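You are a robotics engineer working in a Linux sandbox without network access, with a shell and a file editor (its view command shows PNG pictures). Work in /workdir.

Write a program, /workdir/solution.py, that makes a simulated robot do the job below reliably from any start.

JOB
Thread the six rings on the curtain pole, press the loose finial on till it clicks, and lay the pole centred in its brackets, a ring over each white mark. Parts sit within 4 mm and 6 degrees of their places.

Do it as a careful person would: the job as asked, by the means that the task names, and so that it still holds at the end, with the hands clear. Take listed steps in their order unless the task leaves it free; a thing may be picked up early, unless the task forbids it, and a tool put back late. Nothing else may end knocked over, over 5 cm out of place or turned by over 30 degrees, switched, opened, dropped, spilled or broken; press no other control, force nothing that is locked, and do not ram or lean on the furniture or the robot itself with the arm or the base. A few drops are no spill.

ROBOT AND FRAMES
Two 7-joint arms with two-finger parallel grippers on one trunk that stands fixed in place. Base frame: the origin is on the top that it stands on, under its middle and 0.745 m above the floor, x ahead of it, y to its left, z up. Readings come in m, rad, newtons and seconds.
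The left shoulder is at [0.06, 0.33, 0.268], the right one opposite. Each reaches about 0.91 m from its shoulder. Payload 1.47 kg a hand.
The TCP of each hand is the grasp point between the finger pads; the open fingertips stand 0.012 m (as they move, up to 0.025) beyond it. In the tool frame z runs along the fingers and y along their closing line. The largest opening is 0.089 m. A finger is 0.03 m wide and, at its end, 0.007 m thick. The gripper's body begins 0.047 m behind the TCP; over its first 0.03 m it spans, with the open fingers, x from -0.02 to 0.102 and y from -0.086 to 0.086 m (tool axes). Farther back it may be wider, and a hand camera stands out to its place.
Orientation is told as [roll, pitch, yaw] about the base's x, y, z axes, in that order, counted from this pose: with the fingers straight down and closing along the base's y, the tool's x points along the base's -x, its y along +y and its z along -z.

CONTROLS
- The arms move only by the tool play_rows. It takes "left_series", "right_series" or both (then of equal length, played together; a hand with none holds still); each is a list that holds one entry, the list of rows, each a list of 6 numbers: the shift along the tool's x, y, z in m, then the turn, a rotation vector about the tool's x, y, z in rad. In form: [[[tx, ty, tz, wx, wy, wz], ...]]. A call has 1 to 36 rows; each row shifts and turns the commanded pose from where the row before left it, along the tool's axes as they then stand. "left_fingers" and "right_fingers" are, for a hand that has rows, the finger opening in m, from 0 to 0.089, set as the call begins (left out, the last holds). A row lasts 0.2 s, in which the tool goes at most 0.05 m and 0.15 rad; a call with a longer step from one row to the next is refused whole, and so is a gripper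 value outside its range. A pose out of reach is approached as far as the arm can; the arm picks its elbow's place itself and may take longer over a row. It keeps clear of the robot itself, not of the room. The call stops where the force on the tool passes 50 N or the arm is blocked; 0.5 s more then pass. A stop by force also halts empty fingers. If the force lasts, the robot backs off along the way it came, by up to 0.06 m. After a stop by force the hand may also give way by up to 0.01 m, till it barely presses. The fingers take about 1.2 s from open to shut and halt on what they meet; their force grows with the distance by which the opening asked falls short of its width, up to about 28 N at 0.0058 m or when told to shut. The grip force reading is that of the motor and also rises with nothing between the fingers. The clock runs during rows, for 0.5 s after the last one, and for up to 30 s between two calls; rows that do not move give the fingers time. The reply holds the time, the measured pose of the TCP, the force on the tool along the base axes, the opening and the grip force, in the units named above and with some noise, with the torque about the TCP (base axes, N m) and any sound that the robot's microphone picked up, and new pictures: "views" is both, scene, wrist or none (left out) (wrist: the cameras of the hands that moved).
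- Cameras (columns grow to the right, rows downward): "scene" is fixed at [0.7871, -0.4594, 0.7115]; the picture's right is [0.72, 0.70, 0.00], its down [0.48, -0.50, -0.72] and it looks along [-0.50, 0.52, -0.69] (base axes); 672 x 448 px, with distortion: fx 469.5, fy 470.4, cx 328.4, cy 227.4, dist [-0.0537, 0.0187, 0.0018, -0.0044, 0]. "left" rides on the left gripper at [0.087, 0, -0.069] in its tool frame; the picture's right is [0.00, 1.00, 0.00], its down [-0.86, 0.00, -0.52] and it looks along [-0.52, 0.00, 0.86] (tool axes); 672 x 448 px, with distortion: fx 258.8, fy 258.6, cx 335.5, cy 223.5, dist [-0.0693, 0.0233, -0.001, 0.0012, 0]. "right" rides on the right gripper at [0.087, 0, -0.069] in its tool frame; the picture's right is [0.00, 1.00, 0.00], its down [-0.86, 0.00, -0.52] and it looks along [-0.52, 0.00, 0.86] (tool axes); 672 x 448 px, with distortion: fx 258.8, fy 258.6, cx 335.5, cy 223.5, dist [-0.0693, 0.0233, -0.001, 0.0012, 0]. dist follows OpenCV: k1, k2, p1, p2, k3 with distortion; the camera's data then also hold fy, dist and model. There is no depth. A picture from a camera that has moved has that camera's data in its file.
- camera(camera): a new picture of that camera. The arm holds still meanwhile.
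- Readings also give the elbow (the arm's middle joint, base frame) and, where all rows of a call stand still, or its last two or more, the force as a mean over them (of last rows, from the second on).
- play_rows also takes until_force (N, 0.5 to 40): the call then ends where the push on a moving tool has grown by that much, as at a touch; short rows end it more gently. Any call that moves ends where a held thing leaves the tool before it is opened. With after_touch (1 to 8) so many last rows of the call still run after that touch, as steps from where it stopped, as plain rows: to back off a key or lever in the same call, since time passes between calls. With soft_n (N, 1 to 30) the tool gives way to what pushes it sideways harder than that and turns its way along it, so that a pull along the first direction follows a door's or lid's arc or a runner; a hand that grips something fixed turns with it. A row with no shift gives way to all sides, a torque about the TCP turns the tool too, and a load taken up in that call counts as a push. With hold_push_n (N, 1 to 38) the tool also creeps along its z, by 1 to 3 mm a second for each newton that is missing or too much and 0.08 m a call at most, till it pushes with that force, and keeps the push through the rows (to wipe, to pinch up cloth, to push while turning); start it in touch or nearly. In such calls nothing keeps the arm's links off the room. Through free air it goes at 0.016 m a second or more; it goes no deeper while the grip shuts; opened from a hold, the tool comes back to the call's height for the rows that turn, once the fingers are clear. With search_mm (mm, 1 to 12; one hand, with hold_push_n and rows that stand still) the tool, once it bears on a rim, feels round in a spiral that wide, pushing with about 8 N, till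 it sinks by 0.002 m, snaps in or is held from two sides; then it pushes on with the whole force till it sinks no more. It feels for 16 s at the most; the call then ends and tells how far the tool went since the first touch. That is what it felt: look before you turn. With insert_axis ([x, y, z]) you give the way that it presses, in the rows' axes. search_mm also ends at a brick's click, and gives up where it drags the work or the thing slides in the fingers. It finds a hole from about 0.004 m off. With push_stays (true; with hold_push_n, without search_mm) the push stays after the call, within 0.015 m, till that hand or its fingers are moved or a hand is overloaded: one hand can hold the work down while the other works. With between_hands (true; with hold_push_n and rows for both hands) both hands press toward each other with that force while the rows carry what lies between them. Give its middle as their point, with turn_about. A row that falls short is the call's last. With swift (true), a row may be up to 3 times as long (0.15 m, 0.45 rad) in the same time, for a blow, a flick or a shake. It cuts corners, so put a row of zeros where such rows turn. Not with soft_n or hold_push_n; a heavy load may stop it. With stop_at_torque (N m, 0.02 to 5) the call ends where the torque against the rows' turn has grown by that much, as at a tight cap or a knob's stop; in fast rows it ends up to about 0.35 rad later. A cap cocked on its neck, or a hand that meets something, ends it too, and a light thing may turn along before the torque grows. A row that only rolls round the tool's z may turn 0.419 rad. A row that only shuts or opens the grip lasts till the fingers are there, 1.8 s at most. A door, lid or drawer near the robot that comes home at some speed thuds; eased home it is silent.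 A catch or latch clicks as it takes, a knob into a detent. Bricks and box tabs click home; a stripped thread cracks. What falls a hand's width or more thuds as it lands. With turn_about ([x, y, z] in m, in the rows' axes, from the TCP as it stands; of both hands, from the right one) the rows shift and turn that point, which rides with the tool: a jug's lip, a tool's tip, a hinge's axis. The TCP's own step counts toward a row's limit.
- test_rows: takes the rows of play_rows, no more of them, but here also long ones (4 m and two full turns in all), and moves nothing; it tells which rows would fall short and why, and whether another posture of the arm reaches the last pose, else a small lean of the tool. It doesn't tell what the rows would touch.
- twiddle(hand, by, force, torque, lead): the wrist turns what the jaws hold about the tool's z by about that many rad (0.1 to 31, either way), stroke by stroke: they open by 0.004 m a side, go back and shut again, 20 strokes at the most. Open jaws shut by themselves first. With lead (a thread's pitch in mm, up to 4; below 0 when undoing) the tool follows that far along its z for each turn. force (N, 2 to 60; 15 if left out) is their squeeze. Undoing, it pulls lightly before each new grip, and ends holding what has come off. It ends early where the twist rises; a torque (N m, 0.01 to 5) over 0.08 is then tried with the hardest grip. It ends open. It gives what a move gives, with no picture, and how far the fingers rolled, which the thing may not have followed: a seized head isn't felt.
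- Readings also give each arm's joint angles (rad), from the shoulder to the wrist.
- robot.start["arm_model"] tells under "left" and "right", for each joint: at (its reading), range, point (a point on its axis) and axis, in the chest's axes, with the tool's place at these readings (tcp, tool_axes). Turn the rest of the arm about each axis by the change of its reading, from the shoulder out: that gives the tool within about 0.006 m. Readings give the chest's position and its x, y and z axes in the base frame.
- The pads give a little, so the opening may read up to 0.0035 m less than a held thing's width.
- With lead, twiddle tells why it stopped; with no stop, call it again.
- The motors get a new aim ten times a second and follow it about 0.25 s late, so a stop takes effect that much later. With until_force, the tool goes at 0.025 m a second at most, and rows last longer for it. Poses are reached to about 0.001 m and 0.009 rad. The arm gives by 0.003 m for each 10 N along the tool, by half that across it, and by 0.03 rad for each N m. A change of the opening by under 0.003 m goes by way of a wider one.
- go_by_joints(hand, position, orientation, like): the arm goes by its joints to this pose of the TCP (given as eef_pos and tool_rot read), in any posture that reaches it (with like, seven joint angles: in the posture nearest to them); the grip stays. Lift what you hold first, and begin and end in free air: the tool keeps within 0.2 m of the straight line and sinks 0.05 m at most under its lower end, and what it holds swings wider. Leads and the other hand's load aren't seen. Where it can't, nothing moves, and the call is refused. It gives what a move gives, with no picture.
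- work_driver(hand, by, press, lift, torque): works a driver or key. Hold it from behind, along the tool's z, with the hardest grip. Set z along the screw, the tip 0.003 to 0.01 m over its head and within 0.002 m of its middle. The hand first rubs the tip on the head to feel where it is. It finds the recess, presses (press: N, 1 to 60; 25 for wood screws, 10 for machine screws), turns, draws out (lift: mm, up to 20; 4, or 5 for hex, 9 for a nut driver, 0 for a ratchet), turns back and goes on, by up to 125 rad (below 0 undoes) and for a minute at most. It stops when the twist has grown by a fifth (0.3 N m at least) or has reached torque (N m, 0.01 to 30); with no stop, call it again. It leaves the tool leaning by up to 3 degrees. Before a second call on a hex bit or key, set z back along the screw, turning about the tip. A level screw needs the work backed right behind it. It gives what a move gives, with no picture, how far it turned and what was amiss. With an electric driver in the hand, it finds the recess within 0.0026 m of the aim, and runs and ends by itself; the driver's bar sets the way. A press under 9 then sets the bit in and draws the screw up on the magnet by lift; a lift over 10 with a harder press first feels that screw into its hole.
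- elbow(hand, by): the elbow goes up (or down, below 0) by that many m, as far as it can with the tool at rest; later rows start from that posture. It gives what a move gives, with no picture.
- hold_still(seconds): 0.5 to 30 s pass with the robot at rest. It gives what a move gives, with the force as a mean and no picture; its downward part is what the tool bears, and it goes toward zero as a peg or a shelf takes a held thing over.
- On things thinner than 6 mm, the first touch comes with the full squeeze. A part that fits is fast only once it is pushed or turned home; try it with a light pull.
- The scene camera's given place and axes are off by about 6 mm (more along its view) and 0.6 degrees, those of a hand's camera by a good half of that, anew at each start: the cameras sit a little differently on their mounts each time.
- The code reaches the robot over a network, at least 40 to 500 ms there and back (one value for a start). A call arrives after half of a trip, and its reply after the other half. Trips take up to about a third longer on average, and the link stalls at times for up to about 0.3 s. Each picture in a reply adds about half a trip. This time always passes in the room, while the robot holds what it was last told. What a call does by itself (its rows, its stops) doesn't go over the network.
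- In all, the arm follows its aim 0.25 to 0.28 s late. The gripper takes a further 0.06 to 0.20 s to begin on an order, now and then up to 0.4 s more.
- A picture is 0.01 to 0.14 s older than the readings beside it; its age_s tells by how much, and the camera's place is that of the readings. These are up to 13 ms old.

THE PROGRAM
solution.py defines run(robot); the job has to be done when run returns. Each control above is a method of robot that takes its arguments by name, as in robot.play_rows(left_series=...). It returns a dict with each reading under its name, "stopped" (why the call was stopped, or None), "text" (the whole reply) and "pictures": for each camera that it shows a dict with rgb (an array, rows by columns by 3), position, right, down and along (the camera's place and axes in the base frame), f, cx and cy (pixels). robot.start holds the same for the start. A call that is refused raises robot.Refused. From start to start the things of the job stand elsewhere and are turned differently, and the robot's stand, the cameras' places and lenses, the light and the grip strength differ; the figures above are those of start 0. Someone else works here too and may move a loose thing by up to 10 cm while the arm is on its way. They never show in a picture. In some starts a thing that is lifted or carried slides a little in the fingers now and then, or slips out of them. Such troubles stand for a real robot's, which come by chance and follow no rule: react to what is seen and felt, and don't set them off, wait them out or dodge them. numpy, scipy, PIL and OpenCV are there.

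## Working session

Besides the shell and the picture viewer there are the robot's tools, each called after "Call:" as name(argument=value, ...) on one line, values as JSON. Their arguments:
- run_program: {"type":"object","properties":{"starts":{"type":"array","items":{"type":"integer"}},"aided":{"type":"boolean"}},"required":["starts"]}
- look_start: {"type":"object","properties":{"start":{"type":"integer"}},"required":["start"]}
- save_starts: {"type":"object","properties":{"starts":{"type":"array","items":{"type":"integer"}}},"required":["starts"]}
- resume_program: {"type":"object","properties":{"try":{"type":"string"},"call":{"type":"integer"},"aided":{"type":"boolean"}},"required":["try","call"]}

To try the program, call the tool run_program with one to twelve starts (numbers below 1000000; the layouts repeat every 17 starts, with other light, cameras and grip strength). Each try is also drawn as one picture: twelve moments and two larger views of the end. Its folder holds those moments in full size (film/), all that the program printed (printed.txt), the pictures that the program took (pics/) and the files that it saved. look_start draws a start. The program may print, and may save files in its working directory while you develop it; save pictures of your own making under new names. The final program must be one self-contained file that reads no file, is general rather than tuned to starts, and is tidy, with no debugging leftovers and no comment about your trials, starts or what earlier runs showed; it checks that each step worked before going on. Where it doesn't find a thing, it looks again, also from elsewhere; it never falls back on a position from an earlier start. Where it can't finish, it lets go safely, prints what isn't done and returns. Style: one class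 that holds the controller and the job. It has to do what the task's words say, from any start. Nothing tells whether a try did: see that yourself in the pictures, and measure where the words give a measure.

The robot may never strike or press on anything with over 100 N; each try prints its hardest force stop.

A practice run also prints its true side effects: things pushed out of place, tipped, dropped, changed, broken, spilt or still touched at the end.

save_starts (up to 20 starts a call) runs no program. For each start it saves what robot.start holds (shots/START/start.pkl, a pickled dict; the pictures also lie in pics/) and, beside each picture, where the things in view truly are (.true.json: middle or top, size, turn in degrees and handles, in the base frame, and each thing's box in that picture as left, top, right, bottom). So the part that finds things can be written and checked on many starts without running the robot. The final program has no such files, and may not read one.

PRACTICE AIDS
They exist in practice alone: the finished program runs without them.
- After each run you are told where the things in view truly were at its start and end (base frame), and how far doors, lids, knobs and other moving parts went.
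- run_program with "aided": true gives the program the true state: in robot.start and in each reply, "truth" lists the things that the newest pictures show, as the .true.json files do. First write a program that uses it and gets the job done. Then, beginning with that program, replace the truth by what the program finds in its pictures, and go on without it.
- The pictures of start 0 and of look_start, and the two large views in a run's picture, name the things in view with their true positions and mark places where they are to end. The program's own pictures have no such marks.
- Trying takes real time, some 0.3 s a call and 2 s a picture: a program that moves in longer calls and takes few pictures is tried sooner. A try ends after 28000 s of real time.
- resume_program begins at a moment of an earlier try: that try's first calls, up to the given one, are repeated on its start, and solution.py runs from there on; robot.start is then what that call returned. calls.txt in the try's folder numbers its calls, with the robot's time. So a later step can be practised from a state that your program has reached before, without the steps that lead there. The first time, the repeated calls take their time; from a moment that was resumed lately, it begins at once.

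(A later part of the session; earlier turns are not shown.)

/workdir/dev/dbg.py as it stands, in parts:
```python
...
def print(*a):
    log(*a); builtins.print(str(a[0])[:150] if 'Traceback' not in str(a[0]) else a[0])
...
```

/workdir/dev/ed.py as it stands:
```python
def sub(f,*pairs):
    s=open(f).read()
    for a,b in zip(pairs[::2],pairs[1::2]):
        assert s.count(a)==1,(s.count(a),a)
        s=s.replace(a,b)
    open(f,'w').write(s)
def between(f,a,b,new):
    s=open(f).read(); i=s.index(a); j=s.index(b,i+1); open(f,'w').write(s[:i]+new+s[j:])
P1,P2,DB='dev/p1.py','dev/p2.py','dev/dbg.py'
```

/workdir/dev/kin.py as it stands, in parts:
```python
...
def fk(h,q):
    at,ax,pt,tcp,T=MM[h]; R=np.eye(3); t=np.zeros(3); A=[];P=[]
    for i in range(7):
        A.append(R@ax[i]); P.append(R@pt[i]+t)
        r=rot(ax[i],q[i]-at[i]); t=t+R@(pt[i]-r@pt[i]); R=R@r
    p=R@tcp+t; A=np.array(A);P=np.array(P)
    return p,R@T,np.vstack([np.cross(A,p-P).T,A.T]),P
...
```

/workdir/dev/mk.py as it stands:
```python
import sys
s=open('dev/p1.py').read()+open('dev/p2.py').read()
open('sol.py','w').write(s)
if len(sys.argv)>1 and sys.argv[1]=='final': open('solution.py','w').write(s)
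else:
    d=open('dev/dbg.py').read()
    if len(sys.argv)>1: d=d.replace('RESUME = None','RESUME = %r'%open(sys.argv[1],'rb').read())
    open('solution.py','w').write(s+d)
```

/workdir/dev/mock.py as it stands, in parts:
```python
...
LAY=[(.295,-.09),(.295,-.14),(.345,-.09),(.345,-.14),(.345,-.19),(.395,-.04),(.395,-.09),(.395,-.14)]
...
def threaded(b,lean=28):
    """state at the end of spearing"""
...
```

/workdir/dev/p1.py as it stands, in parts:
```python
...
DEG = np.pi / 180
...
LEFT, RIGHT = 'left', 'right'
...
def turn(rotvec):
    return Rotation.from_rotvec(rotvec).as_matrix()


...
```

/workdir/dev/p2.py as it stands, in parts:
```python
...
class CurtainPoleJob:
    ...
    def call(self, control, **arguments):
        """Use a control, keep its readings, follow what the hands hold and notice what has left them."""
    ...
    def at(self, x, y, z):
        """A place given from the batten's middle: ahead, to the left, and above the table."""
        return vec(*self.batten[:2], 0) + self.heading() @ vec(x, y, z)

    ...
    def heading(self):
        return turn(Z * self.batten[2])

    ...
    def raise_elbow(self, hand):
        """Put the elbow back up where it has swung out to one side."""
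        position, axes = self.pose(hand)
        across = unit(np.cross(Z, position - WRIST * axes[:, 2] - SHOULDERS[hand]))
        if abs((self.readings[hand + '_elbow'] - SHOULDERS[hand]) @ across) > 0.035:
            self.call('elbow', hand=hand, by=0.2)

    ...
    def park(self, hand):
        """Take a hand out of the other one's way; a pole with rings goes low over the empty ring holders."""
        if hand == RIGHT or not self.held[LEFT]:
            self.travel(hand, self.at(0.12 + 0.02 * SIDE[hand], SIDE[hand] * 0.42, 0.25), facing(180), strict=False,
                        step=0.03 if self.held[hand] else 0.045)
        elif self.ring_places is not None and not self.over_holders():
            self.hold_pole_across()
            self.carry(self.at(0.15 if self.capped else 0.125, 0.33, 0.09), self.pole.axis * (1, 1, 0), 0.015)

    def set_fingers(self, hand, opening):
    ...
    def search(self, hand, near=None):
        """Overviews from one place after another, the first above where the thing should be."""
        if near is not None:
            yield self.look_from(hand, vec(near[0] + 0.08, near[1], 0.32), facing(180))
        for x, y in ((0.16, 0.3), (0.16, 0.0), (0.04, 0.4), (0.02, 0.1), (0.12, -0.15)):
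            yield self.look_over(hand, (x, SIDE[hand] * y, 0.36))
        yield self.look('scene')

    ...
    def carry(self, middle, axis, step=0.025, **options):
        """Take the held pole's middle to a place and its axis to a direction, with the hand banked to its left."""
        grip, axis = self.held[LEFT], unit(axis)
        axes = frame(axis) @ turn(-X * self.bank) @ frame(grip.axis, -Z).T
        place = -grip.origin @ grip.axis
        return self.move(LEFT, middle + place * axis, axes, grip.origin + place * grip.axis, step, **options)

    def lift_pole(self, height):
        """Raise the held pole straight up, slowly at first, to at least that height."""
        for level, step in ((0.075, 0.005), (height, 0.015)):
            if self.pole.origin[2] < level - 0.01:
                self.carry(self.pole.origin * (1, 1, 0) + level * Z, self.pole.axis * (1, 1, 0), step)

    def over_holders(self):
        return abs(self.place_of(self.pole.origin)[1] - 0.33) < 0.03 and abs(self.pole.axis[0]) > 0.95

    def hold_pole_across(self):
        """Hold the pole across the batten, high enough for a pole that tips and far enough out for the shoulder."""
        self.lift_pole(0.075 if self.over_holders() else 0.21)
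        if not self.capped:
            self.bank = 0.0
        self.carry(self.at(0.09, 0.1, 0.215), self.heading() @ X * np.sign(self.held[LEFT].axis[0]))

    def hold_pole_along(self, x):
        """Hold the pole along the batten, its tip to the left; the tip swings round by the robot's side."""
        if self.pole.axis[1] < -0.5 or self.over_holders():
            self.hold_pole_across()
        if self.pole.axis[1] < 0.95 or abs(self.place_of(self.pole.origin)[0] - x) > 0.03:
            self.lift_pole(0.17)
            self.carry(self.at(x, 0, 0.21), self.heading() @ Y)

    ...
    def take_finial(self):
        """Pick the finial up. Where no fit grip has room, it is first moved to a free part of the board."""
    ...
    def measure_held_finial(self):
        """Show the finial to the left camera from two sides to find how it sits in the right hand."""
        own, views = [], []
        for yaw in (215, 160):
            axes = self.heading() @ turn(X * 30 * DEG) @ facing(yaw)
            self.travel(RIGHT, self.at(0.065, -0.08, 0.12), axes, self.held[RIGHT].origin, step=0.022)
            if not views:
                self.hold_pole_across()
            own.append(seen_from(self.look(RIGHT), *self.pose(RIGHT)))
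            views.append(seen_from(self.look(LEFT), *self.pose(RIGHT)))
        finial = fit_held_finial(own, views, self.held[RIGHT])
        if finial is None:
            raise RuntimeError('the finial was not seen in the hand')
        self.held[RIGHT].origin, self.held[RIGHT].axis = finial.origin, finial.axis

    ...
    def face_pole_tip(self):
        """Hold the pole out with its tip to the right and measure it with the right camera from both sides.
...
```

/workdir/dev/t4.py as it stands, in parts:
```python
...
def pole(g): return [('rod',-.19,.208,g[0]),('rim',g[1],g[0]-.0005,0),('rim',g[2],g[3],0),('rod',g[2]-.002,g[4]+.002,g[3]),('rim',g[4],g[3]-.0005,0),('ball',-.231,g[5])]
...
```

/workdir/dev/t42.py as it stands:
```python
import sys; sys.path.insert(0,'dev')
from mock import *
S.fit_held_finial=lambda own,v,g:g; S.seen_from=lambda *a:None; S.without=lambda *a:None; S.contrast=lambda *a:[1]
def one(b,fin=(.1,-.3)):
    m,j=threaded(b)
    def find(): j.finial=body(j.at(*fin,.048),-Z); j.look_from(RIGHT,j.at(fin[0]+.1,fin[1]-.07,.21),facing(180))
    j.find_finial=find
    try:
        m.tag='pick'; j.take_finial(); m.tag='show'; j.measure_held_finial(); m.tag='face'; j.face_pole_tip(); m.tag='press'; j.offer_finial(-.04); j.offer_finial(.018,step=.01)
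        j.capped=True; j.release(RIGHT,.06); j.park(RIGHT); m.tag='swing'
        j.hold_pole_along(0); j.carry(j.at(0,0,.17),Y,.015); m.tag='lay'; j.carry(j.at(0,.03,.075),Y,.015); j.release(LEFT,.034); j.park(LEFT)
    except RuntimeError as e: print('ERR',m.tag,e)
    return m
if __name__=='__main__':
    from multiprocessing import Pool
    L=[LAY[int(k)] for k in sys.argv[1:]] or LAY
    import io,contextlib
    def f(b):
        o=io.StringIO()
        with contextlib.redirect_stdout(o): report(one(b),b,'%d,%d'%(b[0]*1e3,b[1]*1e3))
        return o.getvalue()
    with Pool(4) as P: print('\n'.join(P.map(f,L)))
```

```bash
cd /workdir && cat > dev/t43.py <<'E'
import sys; sys.path.insert(0,'dev')
from mock import *
import copy
def stats(m,b,i0):
    q=np.array([t[1] for t in m.trace[i0:]]); el=np.array([fk('left',x)[3][3] for x in q])
    return 'j1 %3.0f sd %3.0f po %3.0f'%(np.degrees(q[:,0].max()),1e3*(b[1]+.66-el[:,1].max()),1e3*np.hypot(*el[:,:2].T).min()-60)
def trial(b,ways):
    m,j=threaded(b); i0=len(m.trace)
    try:
        for th,mid,bank in ways:
            j.bank=bank*DEG; j.carry(j.at(*mid),turn(Z*th*DEG)@X,.015)
        q=np.degrees(m.q['left'][:3]); j.bank=36*DEG; j.carry(j.at(.07,.21,.15),-Y)
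        return stats(m,b,i0)+' (%4.0f %3.0f %4.0f)'%tuple(q)
    except RuntimeError as e: return 'FAIL'.ljust(36)
up=lambda bank:(180,(.121,.33,.075),bank)
for ways in [[up(bk),(th,mid,0)] for bk in (0,15,25) for th,mid in ((180,(.09,.1,.215)),(165,(.12,.1,.205)),(150,(.14,.1,.205)))]+\
   [[up(bk),(180,(.12,.2,.14),bk),(th,mid,0)] for bk in (15,25) for th,mid in ((180,(.09,.1,.215)),(165,(.12,.1,.205)),(150,(.14,.1,.205)))]+\
   [[up(bk),(th,mid,bk),(th,mid,0)] for bk in (15,25) for th,mid in ((180,(.09,.1,.215)),(180,(.11,.05,.205)),(165,(.12,.1,.205)),(150,(.14,.1,.205)))]:
        print(' | '.join(trial(b,ways) for b in (LAY[0],LAY[1],LAY[2],LAY[4])),ways[0][2],ways[1:])
E
OMP_NUM_THREADS=1 python3 dev/t43.py
```

```text
j1 175 sd 253 po 103 ( 137  46 -101) | j1 136 sd 260 po 104 ( 133  38  -92) | j1 126 sd 305 po 119 ( 126  31  -91) | j1 111 sd 260 po 101 ( 109  32  -69) 0 [(180, (0.09, 0.1, 0.215), 0)]
j1 141 sd 298 po 113 ( 131  34  -94) | j1 129 sd 279 po 121 ( 123  28  -82) | j1 114 sd 305 po 135 ( 110  20  -75) | j1  98 sd 260 po 126 (  94  28  -55) 0 [(165, (0.12, 0.1, 0.205), 0)]
j1 135 sd 300 po 113 ( 125  23  -87) | j1 124 sd 283 po 123 ( 111  20  -70) | j1 115 sd 305 po 124 (  91  15  -56) | j1  92 sd 260 po 125 (  81  25  -41) 0 [(150, (0.14, 0.1, 0.205), 0)]
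j1 175 sd 253 po  97 ( 138  44 -101) | j1 134 sd 259 po  98 ( 133  38  -92) | j1 126 sd 305 po 104 ( 125  35  -92) | j1 111 sd 264 po  94 ( 110  34  -71) 15 [(180, (0.09, 0.1, 0.215), 0)]
j1 141 sd 298 po 104 ( 131  32  -94) | j1 127 sd 279 po  98 ( 123  28  -82) | j1 115 sd 328 po 126 ( 113  25  -79) | j1 104 sd 272 po 102 (  97  30  -58) 15 [(165, (0.12, 0.1, 0.205), 0)]
j1 135 sd 302 po 106 ( 125  21  -86) | j1 124 sd 289 po  98 ( 111  20  -70) | j1 116 sd 328 po 122 (  98  18  -64) | j1 101 sd 276 po 102 (  84  27  -45) 15 [(150, (0.14, 0.1, 0.205), 0)]
j1 175 sd 253 po  55 ( 138  44 -101) | j1 134 sd 259 po  57 ( 133  38  -92) | j1 126 sd 304 po  75 ( 125  36  -92) | j1 111 sd 265 po  65 ( 110  34  -72) 25 [(180, (0.09, 0.1, 0.215), 0)]
j1 141 sd 298 po  55 ( 131  32  -94) | j1 127 sd 280 po  57 ( 123  28  -82) | j1 115 sd 328 po  76 ( 113  26  -79) | j1 105 sd 272 po  65 (  98  30  -59) 25 [(165, (0.12, 0.1, 0.205), 0)]
j1 135 sd 301 po  55 ( 125  21  -86) | j1 124 sd 289 po  57 ( 111  20  -70) | j1 116 sd 329 po  76 (  99  19  -65) | j1 104 sd 277 po  65 (  85  27  -46) 25 [(150, (0.14, 0.1, 0.205), 0)]
j1 175 sd 253 po  69 ( 138  44 -101) | j1 134 sd 259 po  72 ( 133  38  -92) | j1 126 sd 305 po  73 ( 126  35  -92) | j1 110 sd 266 po  73 ( 110  34  -71) 15 [(180, (0.12, 0.2, 0.14), 15), (180, (0.09, 0.1, 0.215), 0)]
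j1 141 sd 299 po  69 ( 131  33  -94) | j1 125 sd 280 po  72 ( 123  29  -82) | j1 115 sd 328 po  73 ( 113  25  -79) | j1 105 sd 272 po  73 (  98  30  -59) 15 [(180, (0.12, 0.2, 0.14), 15), (165, (0.12, 0.1, 0.205), 0)]
j1 135 sd 301 po  69 ( 125  22  -87) | j1 124 sd 288 po  72 ( 112  21  -70) | j1 115 sd 328 po  73 (  99  19  -65) | j1 105 sd 276 po  73 (  86  28  -47) 15 [(180, (0.12, 0.2, 0.14), 15), (150, (0.14, 0.1, 0.205), 0)]
j1 175 sd 253 po  47 ( 138  44 -101) | j1 134 sd 260 po  48 ( 133  38  -92) | j1 126 sd 305 po  42 ( 125  36  -92) | j1 111 sd 266 po  50 ( 111  35  -72) 25 [(180, (0.12, 0.2, 0.14), 25), (180, (0.09, 0.1, 0.215), 0)]
j1 141 sd 300 po  47 ( 131  33  -94) | j1 124 sd 279 po  48 ( 123  29  -82) | j1 115 sd 328 po  42 ( 114  27  -80) | j1 105 sd 272 po  50 (  98  31  -60) 25 [(180, (0.12, 0.2, 0.14), 25), (165, (0.12, 0.1, 0.205), 0)]
j1 135 sd 302 po  47 ( 125  22  -87) | j1 123 sd 289 po  48 ( 112  21  -71) | j1 115 sd 329 po  42 ( 100  20  -66) | j1 105 sd 276 po  50 (  87  28  -48) 25 [(180, (0.12, 0.2, 0.14), 25), (150, (0.14, 0.1, 0.205), 0)]
j1 175 sd 253 po  74 ( 138  45 -101) | j1 134 sd 258 po  68 ( 133  39  -92) | j1 126 sd 304 po  63 ( 125  36  -92) | j1 110 sd 265 po  60 ( 110  34  -72) 15 [(180, (0.09, 0.1, 0.215), 15), (180, (0.09, 0.1, 0.215), 0)]
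j1 127 sd 323 po  43 ( 127  45  -90) | j1 124 sd 307 po  41 ( 120  41  -80) | j1 114 sd 328 po  47 ( 113  39  -80) | j1 106 sd 287 po  58 (  99  42  -63) 15 [(180, (0.11, 0.05, 0.205), 15), (180, (0.11, 0.05, 0.205), 0)]
j1 141 sd 300 po  78 ( 131  33  -94) | j1 126 sd 281 po  76 ( 123  29  -82) | j1 116 sd 328 po  82 ( 113  26  -79) | j1 106 sd 272 po  77 (  98  31  -59) 15 [(165, (0.12, 0.1, 0.205), 15), (165, (0.12, 0.1, 0.205), 0)]
j1 135 sd 301 po  99 ( 125  22  -87) | j1 124 sd 288 po  98 ( 112  21  -70) | j1 116 sd 328 po 114 (  99  19  -65) | j1 103 sd 276 po 101 (  86  27  -46) 15 [(150, (0.14, 0.1, 0.205), 15), (150, (0.14, 0.1, 0.205), 0)]
j1 175 sd 253 po  51 ( 138  45 -101) | j1 134 sd 259 po  45 ( 133  39  -92) | j1 126 sd 305 po  39 ( 125  37  -92) | j1 111 sd 265 po  45 ( 111  35  -72) 25 [(180, (0.09, 0.1, 0.215), 25), (180, (0.09, 0.1, 0.215), 0)]
j1 127 sd 324 po  24 ( 127  46  -90) | j1 122 sd 307 po  23 ( 120  42  -81) | j1 114 sd 329 po  29 ( 114  40  -81) | j1 106 sd 288 po  45 ( 100  42  -64) 25 [(180, (0.11, 0.05, 0.205), 25), (180, (0.11, 0.05, 0.205), 0)]
j1 141 sd 298 po  53 ( 131  33  -94) | j1 124 sd 280 po  53 ( 124  29  -82) | j1 116 sd 327 po  51 ( 114  27  -80) | j1 107 sd 273 po  55 (  99  31  -60) 25 [(165, (0.12, 0.1, 0.205), 25), (165, (0.12, 0.1, 0.205), 0)]
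j1 135 sd 301 po  55 ( 125  22  -87) | j1 124 sd 289 po  57 ( 112  21  -71) | j1 115 sd 329 po  68 ( 100  20  -66) | j1 106 sd 276 po  65 (  87  28  -48) 25 [(150, (0.14, 0.1, 0.205), 25), (150, (0.14, 0.1, 0.205), 0)]
```

```bash
cd /workdir && python3 - <<'E'
s=open('dev/t43.py').read(); i=s.index('for ways in')
s=s[:i]+'''for ways in [[up(bk),(th,mid,b2)] for bk in (0,-15,) for b2 in (-15,-25,-35) for th,mid in ((180,(.09,.1,.2)),(180,(.1,.12,.16)),(180,(.1,.07,.16)),(165,(.12,.1,.16)))]:
        print(' | '.join(trial(b,ways) for b in (LAY[0],LAY[1],LAY[2],LAY[4])),ways[0][2],ways[1:])
'''
open('dev/t43.py','w').write(s)
E
OMP_NUM_THREADS=1 python3 dev/t43.py
```

```text
j1 173 sd 251 po 140 ( 144  35 -103) | j1 149 sd 252 po 121 ( 139  27  -94) | j1 137 sd 302 po 119 ( 131  17  -94) | j1 106 sd 251 po 126 ( 106  21  -63) 0 [(180, (0.09, 0.1, 0.2), -15)]
j1 173 sd 253 po 119 ( 138  26  -95) | j1 135 sd 268 po 121 ( 129  21  -84) | j1 125 sd 305 po  92 ( 111  12  -75) | j1 103 sd 260 po 121 (  96  22  -54) 0 [(180, (0.1, 0.12, 0.16), -15)]
j1 137 sd 300 po 122 ( 130  30  -85) | j1 124 sd 283 po 123 ( 121  26  -73) | j1 118 sd 305 po 116 ( 104  18  -63) | j1  95 sd 260 po 121 (  94  28  -50) 0 [(180, (0.1, 0.07, 0.16), -15)]
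j1 147 sd 288 po  92 ( 120  14  -78) | j1 129 sd 279 po  96 ( 102  15  -57) | j1 118 sd 303 po 136 (  74  11  -37) | j1 103 sd 256 po 105 (  74  22  -31) 0 [(165, (0.12, 0.1, 0.16), -15)]
j1 175 sd 254 po 132 ( 151  25 -109) | j1 175 sd 209 po 114 ( 146  16  -98) | j1 175 sd 244 po  92 ( 142   8 -103) | j1 119 sd 239 po  95 (  96  14  -51) 0 [(180, (0.09, 0.1, 0.2), -25)]
j1 166 sd 240 po  99 ( 147  12 -102) | j1 146 sd 241 po  95 ( 121   7  -74) | j1 135 sd 277 po 139 (  78   4  -39) | j1 115 sd 244 po  89 (  78  15  -33) 0 [(180, (0.1, 0.12, 0.16), -25)]
j1 172 sd 250 po  94 ( 126  13  -77) | j1 133 sd 274 po  90 ( 108  15  -58) | j1 124 sd 301 po 105 (  78  10  -36) | j1 110 sd 257 po  86 (  82  22  -35) 0 [(180, (0.1, 0.07, 0.16), -25)]
j1 169 sd 245 po 137 ( 143  -8 -103) | j1 133 sd 250 po 107 (  86  11  -40) | j1  96 sd 288 po 168 (  56  10  -19) | j1 106 sd 240 po 115 (  56  19  -12) 0 [(165, (0.12, 0.1, 0.16), -25)]
j1 175 sd 247 po 130 ( 159  18 -116) | j1 175 sd 211 po 115 ( 165   4 -114) | j1 115 sd 233 po 231 ( 115  -9  -74) | j1 123 sd 220 po 110 (  69  10  -20) 0 [(180, (0.09, 0.1, 0.2), -35)]
j1 166 sd 228 po 112 ( 153   7 -111) | j1 175 sd 194 po 154 ( 147 -13  -97) | j1  70 sd 249 po 201 (  56   4  -18) | j1 120 sd 223 po  91 (  40  15   10) 0 [(180, (0.1, 0.12, 0.16), -35)]
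j1 167 sd 231 po 156 ( 150 -20  -95) | j1 137 sd 248 po  98 (  76  11  -23) | j1 128 sd 288 po 120 (  56   9  -13) | j1 116 sd 241 po  77 (  48  19    5) 0 [(180, (0.1, 0.07, 0.16), -35)]
j1 165 sd 234 po 119 ( 145  -9 -104) | j1 145 sd 234 po 127 (  81  10  -38) | j1  74 sd 269 po 193 (  44   9  -10) | j1 107 sd 225 po 132 (  40  19    5) 0 [(165, (0.12, 0.1, 0.16), -35)]
FAIL                                 | j1  63 sd 150 po 132 ( -61   7  106) | j1  24 sd 190 po 174 ( -89   2  125) | j1  85 sd 164 po 142 (  76  12  -32) -15 [(180, (0.09, 0.1, 0.2), -15)]
FAIL                                 | j1  63 sd 192 po 228 ( -27   4   67) | j1  24 sd 190 po 259 ( -12   4   44) | j1  95 sd 164 po 143 (  79  16  -37) -15 [(180, (0.1, 0.12, 0.16), -15)]
FAIL                                 | j1  63 sd 192 po 228 (  17   8   28) | j1  25 sd 190 po 248 (  16   8   21) | j1  91 sd 164 po 129 (  81  23  -37) -15 [(180, (0.1, 0.07, 0.16), -15)]
FAIL                                 | j1  63 sd 175 po 228 ( -25  20   66) | j1  24 sd 190 po 259 ( -11  12   44) | j1  75 sd 164 po 154 (  48  19   -5) -15 [(165, (0.12, 0.1, 0.16), -15)]
FAIL                                 | j1  63 sd 145 po 158 ( -62  12  102) | j1  24 sd 190 po 181 ( -85   5  120) | j1  71 sd 164 po 171 (  57   9  -14) -15 [(180, (0.09, 0.1, 0.2), -25)]
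FAIL                                 | j1  63 sd 185 po 141 ( -38   7   72) | j1  24 sd 190 po 252 ( -29   5   61) | j1  93 sd 164 po 135 (  58  13  -16) -15 [(180, (0.1, 0.12, 0.16), -25)]
FAIL                                 | j1  63 sd 192 po 228 (  -1  10   41) | j1  33 sd 190 po 242 (  14   8   21) | j1  99 sd 164 po 131 (  68  19  -22) -15 [(180, (0.1, 0.07, 0.16), -25)]
FAIL                                 | j1  63 sd 150 po 228 ( -32  26   69) | j1  24 sd 190 po 257 ( -28  18   62) | j1  67 sd 164 po 174 (  23  19   21) -15 [(165, (0.12, 0.1, 0.16), -25)]
FAIL                                 | FAIL                                 | j1  24 sd 190 po 208 ( -65  12   99) | j1  71 sd 164 po 176 (  26   9   20) -15 [(180, (0.09, 0.1, 0.2), -35)]
j1  41 sd 222 po 245 (  -8   2   27) | j1  63 sd 192 po 228 (   4   5   25) | j1  24 sd 189 po 147 ( -46  16   77) | j1 115 sd 164 po 131 (  13  15   32) -15 [(180, (0.1, 0.12, 0.16), -35)]
j1  41 sd 222 po 240 (   5   5   24) | j1 138 sd 192 po 135 (  35   8    4) | j1  79 sd 190 po 185 ( -18  14   56) | j1 111 sd 164 po 112 (  38  18   11) -15 [(180, (0.1, 0.07, 0.16), -35)]
FAIL                                 | FAIL                                 | j1  24 sd 173 po 252 ( -40  29   71) | j1  70 sd 157 po 171 (  -4  26   48) -15 [(165, (0.12, 0.1, 0.16), -35)]
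```

```bash
cd /workdir && cat > dev/t43.py <<'E'
import sys; sys.path.insert(0,'dev')
from mock import *
import copy
def stats(m,b,i0):
    q=np.array([t[1] for t in m.trace[i0:]]); el=np.array([fk('left',x)[3][3] for x in q])
    return 'j1 %3.0f sd %3.0f po %3.0f'%(np.degrees(q[:,0].max()),1e3*(b[1]+.66-el[:,1].max()),1e3*np.hypot(*el[:,:2].T).min()-60)
def trial(b,ways):
    m,j=threaded(b); i0=len(m.trace)
    try:
        j.lift_pole(.075)
        for th,mid,bank in ways:
            j.bank=bank*DEG; j.carry(j.at(*mid),turn(Z*th*DEG)@X,.025)
            if mid[0]>.15: j.call('elbow',hand=LEFT,by=.2)
        q=np.degrees(m.q['left'][:3]); j.bank=36*DEG; j.carry(j.at(.07,.21,.15),-Y)
        return stats(m,b,i0)+' (%4.0f %3.0f %4.0f)'%tuple(q)
    except RuntimeError as e: return 'FAIL'.ljust(36)
for ways in [[(th,(x,mid[1],mid[2]),0),(th,mid,0)] for x in (.18,.22,.26) for th,mid in ((180,(.09,.1,.215)),(180,(.11,.08,.2)),(180,(.11,.04,.2)),(165,(.13,.08,.2)),(165,(.13,.04,.2)))]:
        print(' | '.join(trial(b,ways) for b in ((.295,-.04),LAY[0],LAY[1],LAY[2],LAY[4])),ways[0][1][0],ways[1][:2])
E
OMP_NUM_THREADS=1 python3 dev/t43.py
```

```text
j1 175 sd 285 po  98 ( 160  23 -122) | j1 129 sd 231 po 116 ( 105 -10  -58) | j1 118 sd 241 po 127 (  94   2  -44) | j1  98 sd 283 po 167 (  85   2  -44) | j1  91 sd 252 po 146 (  73  16  -25) 0.18 (180, (0.09, 0.1, 0.215))
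j1 132 sd 266 po  96 ( 108 -12  -65) | j1 120 sd 286 po 113 (  98   2  -53) | j1 116 sd 272 po 122 (  87  10  -39) | j1  96 sd 305 po 164 (  78   9  -38) | j1  90 sd 256 po 141 (  69  22  -22) 0.18 (180, (0.11, 0.08, 0.2))
j1 129 sd 312 po  88 ( 101  -0  -56) | j1 118 sd 300 po 104 (  88   8  -41) | j1 115 sd 282 po 113 (  80  15  -29) | j1  96 sd 305 po 154 (  73  14  -30) | j1  89 sd 256 po 133 (  67  28  -19) 0.18 (180, (0.11, 0.04, 0.2))
j1 132 sd 273 po 117 ( 115 -11  -76) | j1 120 sd 297 po 136 (  99   5  -58) | j1 115 sd 274 po 137 (  86  12  -41) | j1  90 sd 305 po 150 (  76  12  -39) | j1  86 sd 256 po 144 (  67  24  -23) 0.18 (165, (0.13, 0.08, 0.2))
j1 128 sd 312 po 109 ( 101   4  -60) | j1 118 sd 300 po 127 (  87  11  -42) | j1 114 sd 283 po 133 (  78  17  -31) | j1  90 sd 305 po 158 (  71  16  -31) | j1  86 sd 256 po 139 (  65  29  -18) 0.18 (165, (0.13, 0.04, 0.2))
j1 123 sd 232 po 100 (  93 -18  -50) | j1 115 sd 241 po 118 (  91  -7  -44) | j1 113 sd 240 po 128 (  83   2  -34) | j1  89 sd 281 po 172 (  73   1  -32) | j1  86 sd 249 po 150 (  69  15  -21) 0.22 (180, (0.09, 0.1, 0.215))
j1 116 sd 284 po  98 (  91  -8  -50) | j1 113 sd 284 po 115 (  84   1  -39) | j1 111 sd 273 po 123 (  78   9  -30) | j1  87 sd 305 po 167 (  70   8  -30) | j1  85 sd 256 po 145 (  67  22  -21) 0.22 (180, (0.11, 0.08, 0.2))
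j1 113 sd 312 po  90 (  87  -0  -43) | j1 113 sd 300 po 106 (  80   7  -32) | j1 110 sd 283 po 114 (  76  15  -25) | j1  88 sd 305 po 158 (  68  13  -25) | j1  85 sd 256 po 138 (  68  28  -19) 0.22 (180, (0.11, 0.04, 0.2))
j1 115 sd 293 po 120 (  93  -5  -55) | j1 113 sd 292 po 139 (  85   4  -43) | j1 110 sd 281 po 145 (  79  11  -33) | j1  81 sd 305 po 170 (  68  11  -31) | j1  82 sd 256 po 147 (  66  23  -21) 0.22 (165, (0.13, 0.08, 0.2))
j1 114 sd 312 po 111 (  87   3  -46) | j1 112 sd 300 po 129 (  80  10  -35) | j1 109 sd 283 po 135 (  74  16  -26) | j1  83 sd 305 po 168 (  66  16  -25) | j1  83 sd 256 po 137 (  65  29  -19) 0.22 (165, (0.13, 0.04, 0.2))
j1 110 sd 249 po 104 (  81 -15  -38) | j1 110 sd 247 po 122 (  77  -6  -31) | j1 109 sd 239 po 131 (  76   2  -26) | j1  82 sd 281 po 176 (  66   1  -25) | j1  83 sd 248 po 154 (  67  15  -20) 0.26 (180, (0.09, 0.1, 0.215))
j1 108 sd 292 po 102 (  78  -6  -37) | j1 109 sd 283 po 119 (  75   1  -30) | j1 107 sd 270 po 126 (  73   8  -24) | j1  81 sd 305 po 172 (  66   8  -26) | j1  82 sd 256 po 151 (  66  21  -19) 0.26 (180, (0.11, 0.08, 0.2))
j1 109 sd 312 po  93 (  76  -0  -32) | j1 109 sd 300 po 109 (  74   7  -26) | j1 107 sd 283 po 117 (  72  14  -21) | j1  82 sd 305 po 163 (  65  13  -22) | j1  82 sd 256 po 139 (  70  28  -22) 0.26 (180, (0.11, 0.04, 0.2))
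j1 108 sd 299 po 124 (  79  -4  -41) | j1 108 sd 290 po 143 (  77   4  -34) | j1 107 sd 276 po 147 (  72  10  -26) | j1  75 sd 305 po 179 (  64  11  -26) | j1  82 sd 256 po 147 (  65  23  -21) 0.26 (165, (0.13, 0.08, 0.2))
j1 109 sd 312 po 114 (  77   2  -36) | j1 108 sd 300 po 132 (  73   9  -28) | j1 107 sd 283 po 137 (  72  16  -24) | j1  77 sd 305 po 173 (  64  15  -23) | j1  82 sd 256 po 134 (  66  29  -20) 0.26 (165, (0.13, 0.04, 0.2))
```

```bash
cd /workdir && python3 - <<'E'
import sys; sys.path.insert(0,'dev')
from ed import *
between(P2,"    def hold_pole_across(self):","    def hold_pole_along(",'''    def hold_pole_across(self, y=0.08, z=0.2):
        """Hold the pole across the batten, so far out that the upper arm keeps leaning forward."""
        self.lift_pole(0.075 if self.over_holders() else 0.2)
        if not self.capped:
            self.bank = 0.0
        self.carry(self.at(max(0.125, 0.52 - self.batten[0]), y, z), self.heading() @ X * np.sign(self.held[LEFT].axis[0]))
        self.raise_elbow(LEFT)

''')
sub(P2,"""            self.hold_pole_across()
            self.carry(self.at(0.15 if self.capped else 0.125, 0.33, 0.09), self.pole.axis * (1, 1, 0), 0.015)
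""","""            self.hold_pole_across()
            self.hold_pole_across(0.33, 0.09)
""",
"""self.at(0.065, -0.08, 0.12), axes, self.held[RIGHT].origin, step=0.022)
            if not views:
                self.hold_pole_across()
""","""self.at(0.075, -0.1, 0.115), axes, self.held[RIGHT].origin, step=0.022)
            if not views:
                self.hold_pole_across()
                self.carry(self.at(0.1, 0.08, 0.2), self.pole.axis * (1, 1, 0))
""")
s=open('dev/t42.py').read()
s=s.replace("m.tag='press';","m.tag='repark'; j.held[RIGHT]=None; j.park(RIGHT); j.park(LEFT); m.tag='search'; j.look=lambda c:None; list(j.search(RIGHT,j.finial.origin)); m.tag='pick2'; fin=(.05,.12); j.take_finial(); m.tag='show2'; j.measure_held_finial(); j.face_pole_tip(); m.tag='press';")
s=s.replace("or LAY","or LAY+[(.295,-.04),(.295,-.19),(.395,-.19)]")
open('dev/t42.py','w').write(s)
E
python3 dev/mk.py; OMP_NUM_THREADS=1 python3 dev/t42.py | grep -v "take\|thread\|pick \|press\|search" | cut -c1-175
```

```text
295,-90   show        26s Lj1   51.. 113 j2  -0 j7  -16..  70 | Rj1  -12..  23 j7  -56..   4 | side 277 rear 358 286 post 115 arms   65 pole-R  110 pole-base  172 mid x  225 f
295,-90   face        26s Lj1   71..  86 j2  -0 j7   70.. 102 | Rj1    2..  21 j7 -135..   1 | side 277 rear 400 266 post 182 arms   58 pole-R   40 pole-base  183 mid x  100 f
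295,-90   repark      22s Lj1   33..  72 j2  11 j7   20.. 105 | Rj1  -45..   0 j7 -129.. -33 | side 283 rear 431 251 post 187 arms  261 pole-R   60 pole-base  266 mid x  225 f
295,-90   pick2       12s Lj1   33..  33 j2  12 j7   20..  20 | Rj1   19..  25 j7   -6..  52 | side 283 rear 469 375 post 180 arms   82 pole-R   95 pole-base  266 mid x  225 f
295,-90   show2       44s Lj1   33..  73 j2  -0 j7   20.. 106 | Rj1   -2..  23 j7 -135..  -2 | side 277 rear 401 266 post 192 arms   58 pole-R   40 pole-base  183 mid x  225 f
295,-90   swing       15s Lj1   58..  70 j2  -4 j7   28.. 107 | Rj1  -34.. -34 j7  -30.. -30 | side 270 rear 381 333 post 137 arms  131 pole-R  128 pole-base  235 mid x  225 f
295,-90   lay         11s Lj1   48..  70 j2 -27 j7   16..  81 | Rj1  -34.. -34 j7  -30.. -30 | side 145 rear 327 333 post 130 arms  135 pole-R  158 pole-base  235 mid x    0 f

295,-140  show        26s Lj1   64.. 110 j2   7 j7    5..  70 | Rj1  -14..  16 j7  -61..  -2 | side 267 rear 369 290 post 124 arms   65 pole-R  110 pole-base  194 mid x  225 f
295,-140  face        26s Lj1   65..  81 j2   7 j7   70.. 108 | Rj1  -10..  14 j7 -136..  -4 | side 267 rear 405 254 post 161 arms   58 pole-R   40 pole-base  194 mid x  100 f
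295,-140  repark      21s Lj1   36..  65 j2  13 j7   38.. 110 | Rj1  -43.. -11 j7 -130.. -36 | side 243 rear 448 275 post 181 arms  261 pole-R   60 pole-base  282 mid x  225 f
295,-140  pick2       12s Lj1   36..  36 j2  14 j7   38..  38 | Rj1   11..  19 j7  -14..  43 | side 243 rear 473 336 post 181 arms  106 pole-R   95 pole-base  287 mid x  225 f
295,-140  show2       44s Lj1   36..  68 j2   7 j7   38.. 111 | Rj1   -9..  18 j7 -136..  -7 | side 243 rear 413 259 post 174 arms   58 pole-R   40 pole-base  194 mid x  225 f
295,-140  swing       12s Lj1   56..  70 j2   4 j7   27.. 111 | Rj1  -34.. -34 j7  -34.. -34 | side 260 rear 393 353 post 120 arms  105 pole-R  128 pole-base  229 mid x  225 f
295,-140  lay         11s Lj1   52..  72 j2 -24 j7   22..  73 | Rj1  -34.. -34 j7  -34.. -34 | side 105 rear 340 353 post 118 arms  108 pole-R  158 pole-base  235 mid x    0 f

345,-90   show        24s Lj1   37..  97 j2   8 j7   -3..  59 | Rj1   -9..  14 j7  -60..   6 | side 305 rear 349 293 post 163 arms   65 pole-R  110 pole-base  216 mid x  175 f
345,-90   face        26s Lj1   57..  84 j2   8 j7   59.. 101 | Rj1   -0..  25 j7 -131..  -1 | side 313 rear 359 232 post 167 arms   58 pole-R   40 pole-base  232 mid x  100 f
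345,-90   repark      21s Lj1   25..  57 j2  10 j7   28.. 103 | Rj1  -31..  -1 j7 -127.. -26 | side 273 rear 399 227 post 206 arms  261 pole-R   60 pole-base  266 mid x  175 f
345,-90   pick2       12s Lj1   25..  25 j2  12 j7   28..  28 | Rj1   13..  18 j7   -7..  50 | side 273 rear 421 363 post 208 arms   82 pole-R   95 pole-base  266 mid x  175 f
345,-90   show2       41s Lj1   25..  58 j2   6 j7   28.. 105 | Rj1  -12..  16 j7 -131..  -4 | side 273 rear 372 236 post 205 arms   58 pole-R   39 pole-base  232 mid x  175 f
345,-90   swing       12s Lj1   47..  60 j2   0 j7   22.. 105 | Rj1  -25.. -25 j7  -25.. -25 | side 286 rear 344 319 post 166 arms  172 pole-R  129 pole-base  254 mid x  175 f
345,-90   lay         12s Lj1   43..  60 j2 -19 j7    7..  82 | Rj1  -25.. -25 j7  -25.. -25 | side 186 rear 299 319 post 169 arms  176 pole-R  158 pole-base  285 mid x    0 f

345,-140  show        24s Lj1   55..  95 j2  14 j7    7..  61 | Rj1  -11..   9 j7  -65..  -0 | side 285 rear 350 296 post 146 arms   65 pole-R  110 pole-base  241 mid x  175 f
345,-140  face        26s Lj1   52..  77 j2  14 j7   61.. 106 | Rj1  -10..  11 j7 -131..  -6 | side 292 rear 370 225 post 160 arms   58 pole-R   39 pole-base  242 mid x  100 f
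345,-140  repark      20s Lj1   28..  55 j2  13 j7   43.. 108 | Rj1  -31.. -11 j7 -128.. -31 | side 234 rear 415 255 post 196 arms  261 pole-R   60 pole-base  287 mid x  175 f
345,-140  pick2       11s Lj1   28..  28 j2  14 j7   43..  43 | Rj1    4..  11 j7   15..  42 | side 234 rear 426 327 post 208 arms   82 pole-R  111 pole-base  287 mid x  175 f
345,-140  show2       42s Lj1   28..  57 j2  12 j7   43.. 109 | Rj1  -11..   9 j7 -131..  17 | side 234 rear 389 233 post 192 arms   58 pole-R   39 pole-base  242 mid x  175 f
345,-140  swing       12s Lj1   46..  59 j2   8 j7   22.. 109 | Rj1  -24.. -24 j7  -30.. -30 | side 270 rear 362 338 post 151 arms  150 pole-R  129 pole-base  245 mid x  175 f
345,-140  lay         10s Lj1   41..  60 j2 -16 j7   12..  71 | Rj1  -24.. -24 j7  -30.. -30 | side 154 rear 306 338 post 153 arms  154 pole-R  158 pole-base  285 mid x    0 f

ERR swing the left arm fell short
345,-190  show        25s Lj1   61..  90 j2  19 j7   16..  63 | Rj1  -13..   6 j7  -69..   8 | side 256 rear 358 298 post 144 arms   65 pole-R  110 pole-base  259 mid x  175 f
345,-190  face        26s Lj1   51..  75 j2  21 j7   63.. 111 | Rj1  -19..   8 j7 -131.. -11 | side 272 rear 380 237 post 149 arms   58 pole-R   39 pole-base  233 mid x  100 f
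345,-190  repark      19s Lj1   36..  60 j2  16 j7   50.. 111 | Rj1  -30.. -20 j7 -128.. -36 | side 203 rear 423 285 post 177 arms  261 pole-R   60 pole-base  272 mid x  175 f
345,-190  pick2       11s Lj1   36..  36 j2  16 j7   50..  50 | Rj1    0..   7 j7    6..  34 | side 203 rear 429 293 post 209 arms   82 pole-R  111 pole-base  314 mid x  175 f
345,-190  show2       42s Lj1   36..  62 j2  16 j7   50.. 111 | Rj1  -19..   5 j7 -131..   9 | side 203 rear 398 248 post 171 arms   58 pole-R   39 pole-base  233 mid x  175 f
345,-190  swing       42s Lj1   32.. 175 j2 -116 j7 -118.. 175 | Rj1  -25.. -25 j7  -36.. -36 | side -38 rear  57 359 post -52 arms  117 pole-R   22 pole-base   12 mid x  229 

395,-40   show        22s Lj1   14..  84 j2  11 j7  -15..  45 | Rj1   -3..   7 j7  -55..  -0 | side 324 rear 319 299 post 184 arms   65 pole-R  110 pole-base  249 mid x  125 f
395,-40   face        25s Lj1   46..  87 j2  11 j7   45..  95 | Rj1    5..  18 j7 -127..   3 | side 371 rear 313 234 post 172 arms   58 pole-R   40 pole-base  279 mid x  100 f
395,-40   repark      20s Lj1   12..  47 j2   7 j7   14..  98 | Rj1  -19..   6 j7 -124.. -17 | side 304 rear 345 209 post 229 arms  261 pole-R   60 pole-base  253 mid x  125 f
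395,-40   pick2       14s Lj1   12..  12 j2  11 j7   14..  14 | Rj1   16..  24 j7   -2..  55 | side 304 rear 370 377 post 232 arms   47 pole-R   95 pole-base  253 mid x  125 f
395,-40   show2       40s Lj1   12..  47 j2   7 j7   14..  99 | Rj1   -7..  26 j7 -127..   3 | side 304 rear 336 233 post 228 arms   48 pole-R   39 pole-base  253 mid x  125 f
395,-40   swing       12s Lj1   37..  51 j2  -2 j7   13..  99 | Rj1  -16.. -16 j7  -17.. -17 | side 322 rear 295 297 post 200 arms  227 pole-R  130 pole-base  261 mid x  125 f
395,-40   lay         10s Lj1   27..  49 j2 -15 j7   -6..  91 | Rj1  -16.. -16 j7  -17.. -17 | side 262 rear 252 297 post 208 arms  245 pole-R  158 pole-base  339 mid x    0 f

395,-90   show        24s Lj1   31..  81 j2  15 j7   -6..  49 | Rj1   -6..   5 j7  -60..   7 | side 310 rear 327 292 post 173 arms   65 pole-R  110 pole-base  262 mid x  125 f
395,-90   face        25s Lj1   45..  79 j2  15 j7   49..  99 | Rj1   -2..  14 j7 -127..  -2 | side 344 rear 325 232 post 171 arms   58 pole-R   40 pole-base  282 mid x  100 f
395,-90   repark      20s Lj1   20..  49 j2  10 j7   32.. 101 | Rj1  -20..  -2 j7 -124.. -22 | side 267 rear 356 225 post 217 arms  261 pole-R   60 pole-base  266 mid x  125 f
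395,-90   pick2       11s Lj1   20..  20 j2  12 j7   32..  32 | Rj1   10..  16 j7   21..  49 | side 267 rear 373 351 post 236 arms   57 pole-R  111 pole-base  266 mid x  125 f
395,-90   show2       40s Lj1   20..  49 j2  10 j7   32.. 103 | Rj1  -18..  14 j7 -126..  23 | side 267 rear 351 235 post 216 arms   58 pole-R   39 pole-base  266 mid x  125 f
395,-90   swing       12s Lj1   39..  53 j2   5 j7   15.. 103 | Rj1  -23.. -23 j7  -22.. -22 | side 301 rear 313 311 post 184 arms  211 pole-R  130 pole-base  263 mid x  125 f
395,-90   lay         10s Lj1   32..  51 j2 -13 j7   -0..  79 | Rj1  -23.. -23 j7  -22.. -22 | side 219 rear 262 311 post 196 arms  219 pole-R  158 pole-base  335 mid x    0 f

395,-140  show        24s Lj1   46..  83 j2  18 j7    3..  53 | Rj1   -8..   1 j7  -65..   1 | side 289 rear 325 296 post 164 arms   65 pole-R  110 pole-base  283 mid x  125 f
395,-140  face        25s Lj1   45..  74 j2  21 j7   53.. 104 | Rj1  -11..   7 j7 -127..  -7 | side 317 rear 338 237 post 161 arms   58 pole-R   40 pole-base  290 mid x  100 f
395,-140  repark      20s Lj1   24..  50 j2  13 j7   46.. 106 | Rj1  -21.. -11 j7 -125.. -28 | side 229 rear 368 247 post 206 arms  261 pole-R   60 pole-base  287 mid x  125 f
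395,-140  pick2       11s Lj1   24..  24 j2  13 j7   46..  46 | Rj1    2..   9 j7   15..  42 | side 229 rear 377 322 post 238 arms   57 pole-R  111 pole-base  287 mid x  125 f
395,-140  show2       39s Lj1   24..  51 j2  13 j7   46.. 107 | Rj1  -22..   6 j7 -126..  17 | side 229 rear 367 243 post 205 arms   58 pole-R   39 pole-base  287 mid x  125 f
395,-140  swing       12s Lj1   39..  55 j2  12 j7   15.. 107 | Rj1  -23.. -23 j7  -28.. -28 | side 279 rear 332 328 post 171 arms  190 pole-R  130 pole-base  258 mid x  125 f
395,-140  lay         10s Lj1   32..  54 j2  -7 j7    6..  69 | Rj1  -23.. -23 j7  -28.. -28 | side 190 rear 281 328 post 180 arms  200 pole-R  158 pole-base  335 mid x    0 f

295,-40   show        25s Lj1   15.. 113 j2 -10 j7  -46..  72 | Rj1   -7..  25 j7  -53..   1 | side 276 rear 349 296 post  98 arms   65 pole-R  110 pole-base  151 mid x  225 f
295,-40   face        26s Lj1   74..  90 j2 -10 j7   72..  99 | Rj1   10..  40 j7 -134..   6 | side 276 rear 401 280 post 195 arms   58 pole-R   40 pole-base  179 mid x  100 f
295,-40   repark      22s Lj1   27..  78 j2   9 j7   -2.. 101 | Rj1  -38..  11 j7 -128.. -27 | side 322 rear 418 252 post 195 arms  262 pole-R   61 pole-base  253 mid x  225 f
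295,-40   pick2       12s Lj1   27..  27 j2  11 j7   -2..  -2 | Rj1   26..  31 j7    1..  59 | side 322 rear 468 410 post 179 arms   52 pole-R   95 pole-base  253 mid x  225 f
295,-40   show2       44s Lj1   27..  77 j2  -8 j7   -2.. 102 | Rj1   -0..  28 j7 -134..   3 | side 285 rear 394 275 post 196 arms   58 pole-R   39 pole-base  179 mid x  225 f
295,-40   swing       15s Lj1   61..  74 j2 -12 j7   28.. 103 | Rj1  -33.. -33 j7  -25.. -25 | side 275 rear 373 315 post 157 arms  164 pole-R  128 pole-base  217 mid x  225 f
295,-40   lay         12s Lj1   43..  73 j2 -27 j7    9..  89 | Rj1  -33.. -33 j7  -25.. -25 | side 197 rear 319 315 post 130 arms  169 pole-R  158 pole-base  241 mid x    0 f

295,-190  show        26s Lj1   61.. 107 j2  15 j7   21..  70 | Rj1  -18..  13 j7  -65..   6 | side 251 rear 377 292 post 122 arms   65 pole-R  110 pole-base  215 mid x  225 f
295,-190  face        25s Lj1   59..  78 j2  15 j7   70.. 113 | Rj1  -19..   8 j7 -135..  -9 | side 252 rear 414 242 post 144 arms   58 pole-R   40 pole-base  197 mid x  100 f
295,-190  repark      20s Lj1   37..  63 j2  16 j7   49.. 114 | Rj1  -38.. -20 j7 -131.. -40 | side 205 rear 464 301 post 171 arms  261 pole-R   60 pole-base  254 mid x  225 f
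295,-190  pick2       11s Lj1   37..  37 j2  16 j7   49..  49 | Rj1   10..  17 j7    8..  36 | side 205 rear 478 304 post 191 arms  118 pole-R  111 pole-base  314 mid x  225 f
295,-190  show2       44s Lj1   37..  67 j2  14 j7   49.. 115 | Rj1  -19..  16 j7 -135..   9 | side 205 rear 427 244 post 158 arms   58 pole-R   39 pole-base  197 mid x  225 f
295,-190  swing       12s Lj1   55..  70 j2  12 j7   25.. 115 | Rj1  -34.. -34 j7  -39.. -39 | side 247 rear 405 375 post 107 arms   89 pole-R  128 pole-base  224 mid x  225 f
295,-190  lay         10s Lj1   52..  75 j2 -20 j7   25..  65 | Rj1  -34.. -34 j7  -39.. -39 | side  76 rear 351 375 post 105 arms   92 pole-R  158 pole-base  235 mid x    0 f

395,-190  show        24s Lj1   56..  77 j2  22 j7   14..  56 | Rj1  -11..  -4 j7  -69..  -6 | side 254 rear 337 304 post 167 arms   65 pole-R  110 pole-base  305 mid x  125 f
395,-190  face        25s Lj1   44..  70 j2  27 j7   56.. 108 | Rj1  -17..  -1 j7 -127.. -11 | side 290 rear 353 250 post 154 arms   58 pole-R   39 pole-base  274 mid x  100 f
395,-190  repark      19s Lj1   34..  57 j2  16 j7   51.. 108 | Rj1  -20.. -17 j7 -125.. -34 | side 201 rear 374 272 post 184 arms  261 pole-R   60 pole-base  288 mid x  125 f
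395,-190  pick2       11s Lj1   34..  34 j2  16 j7   51..  51 | Rj1    2..   9 j7    6..  35 | side 201 rear 380 292 post 237 arms   57 pole-R  111 pole-base  314 mid x  125 f
395,-190  show2       39s Lj1   34..  58 j2  16 j7   51.. 108 | Rj1  -22..   7 j7 -127..   8 | side 201 rear 373 254 post 181 arms   58 pole-R   39 pole-base  274 mid x  125 f
395,-190  swing       24s Lj1 -175.. 175 j2 -116 j7 -175.. 175 | Rj1  -14.. -14 j7  -35.. -35 | side -145 rear -19 351 post  78 arms   69 pole-R  104 pole-base   24 mid x  125
395,-190  lay         11s Lj1   17..  46 j2  -2 j7   11..  55 | Rj1  -14.. -14 j7  -35.. -35 | side 154 rear 298 351 post 177 arms  176 pole-R  158 pole-base  335 mid x    0 f
```

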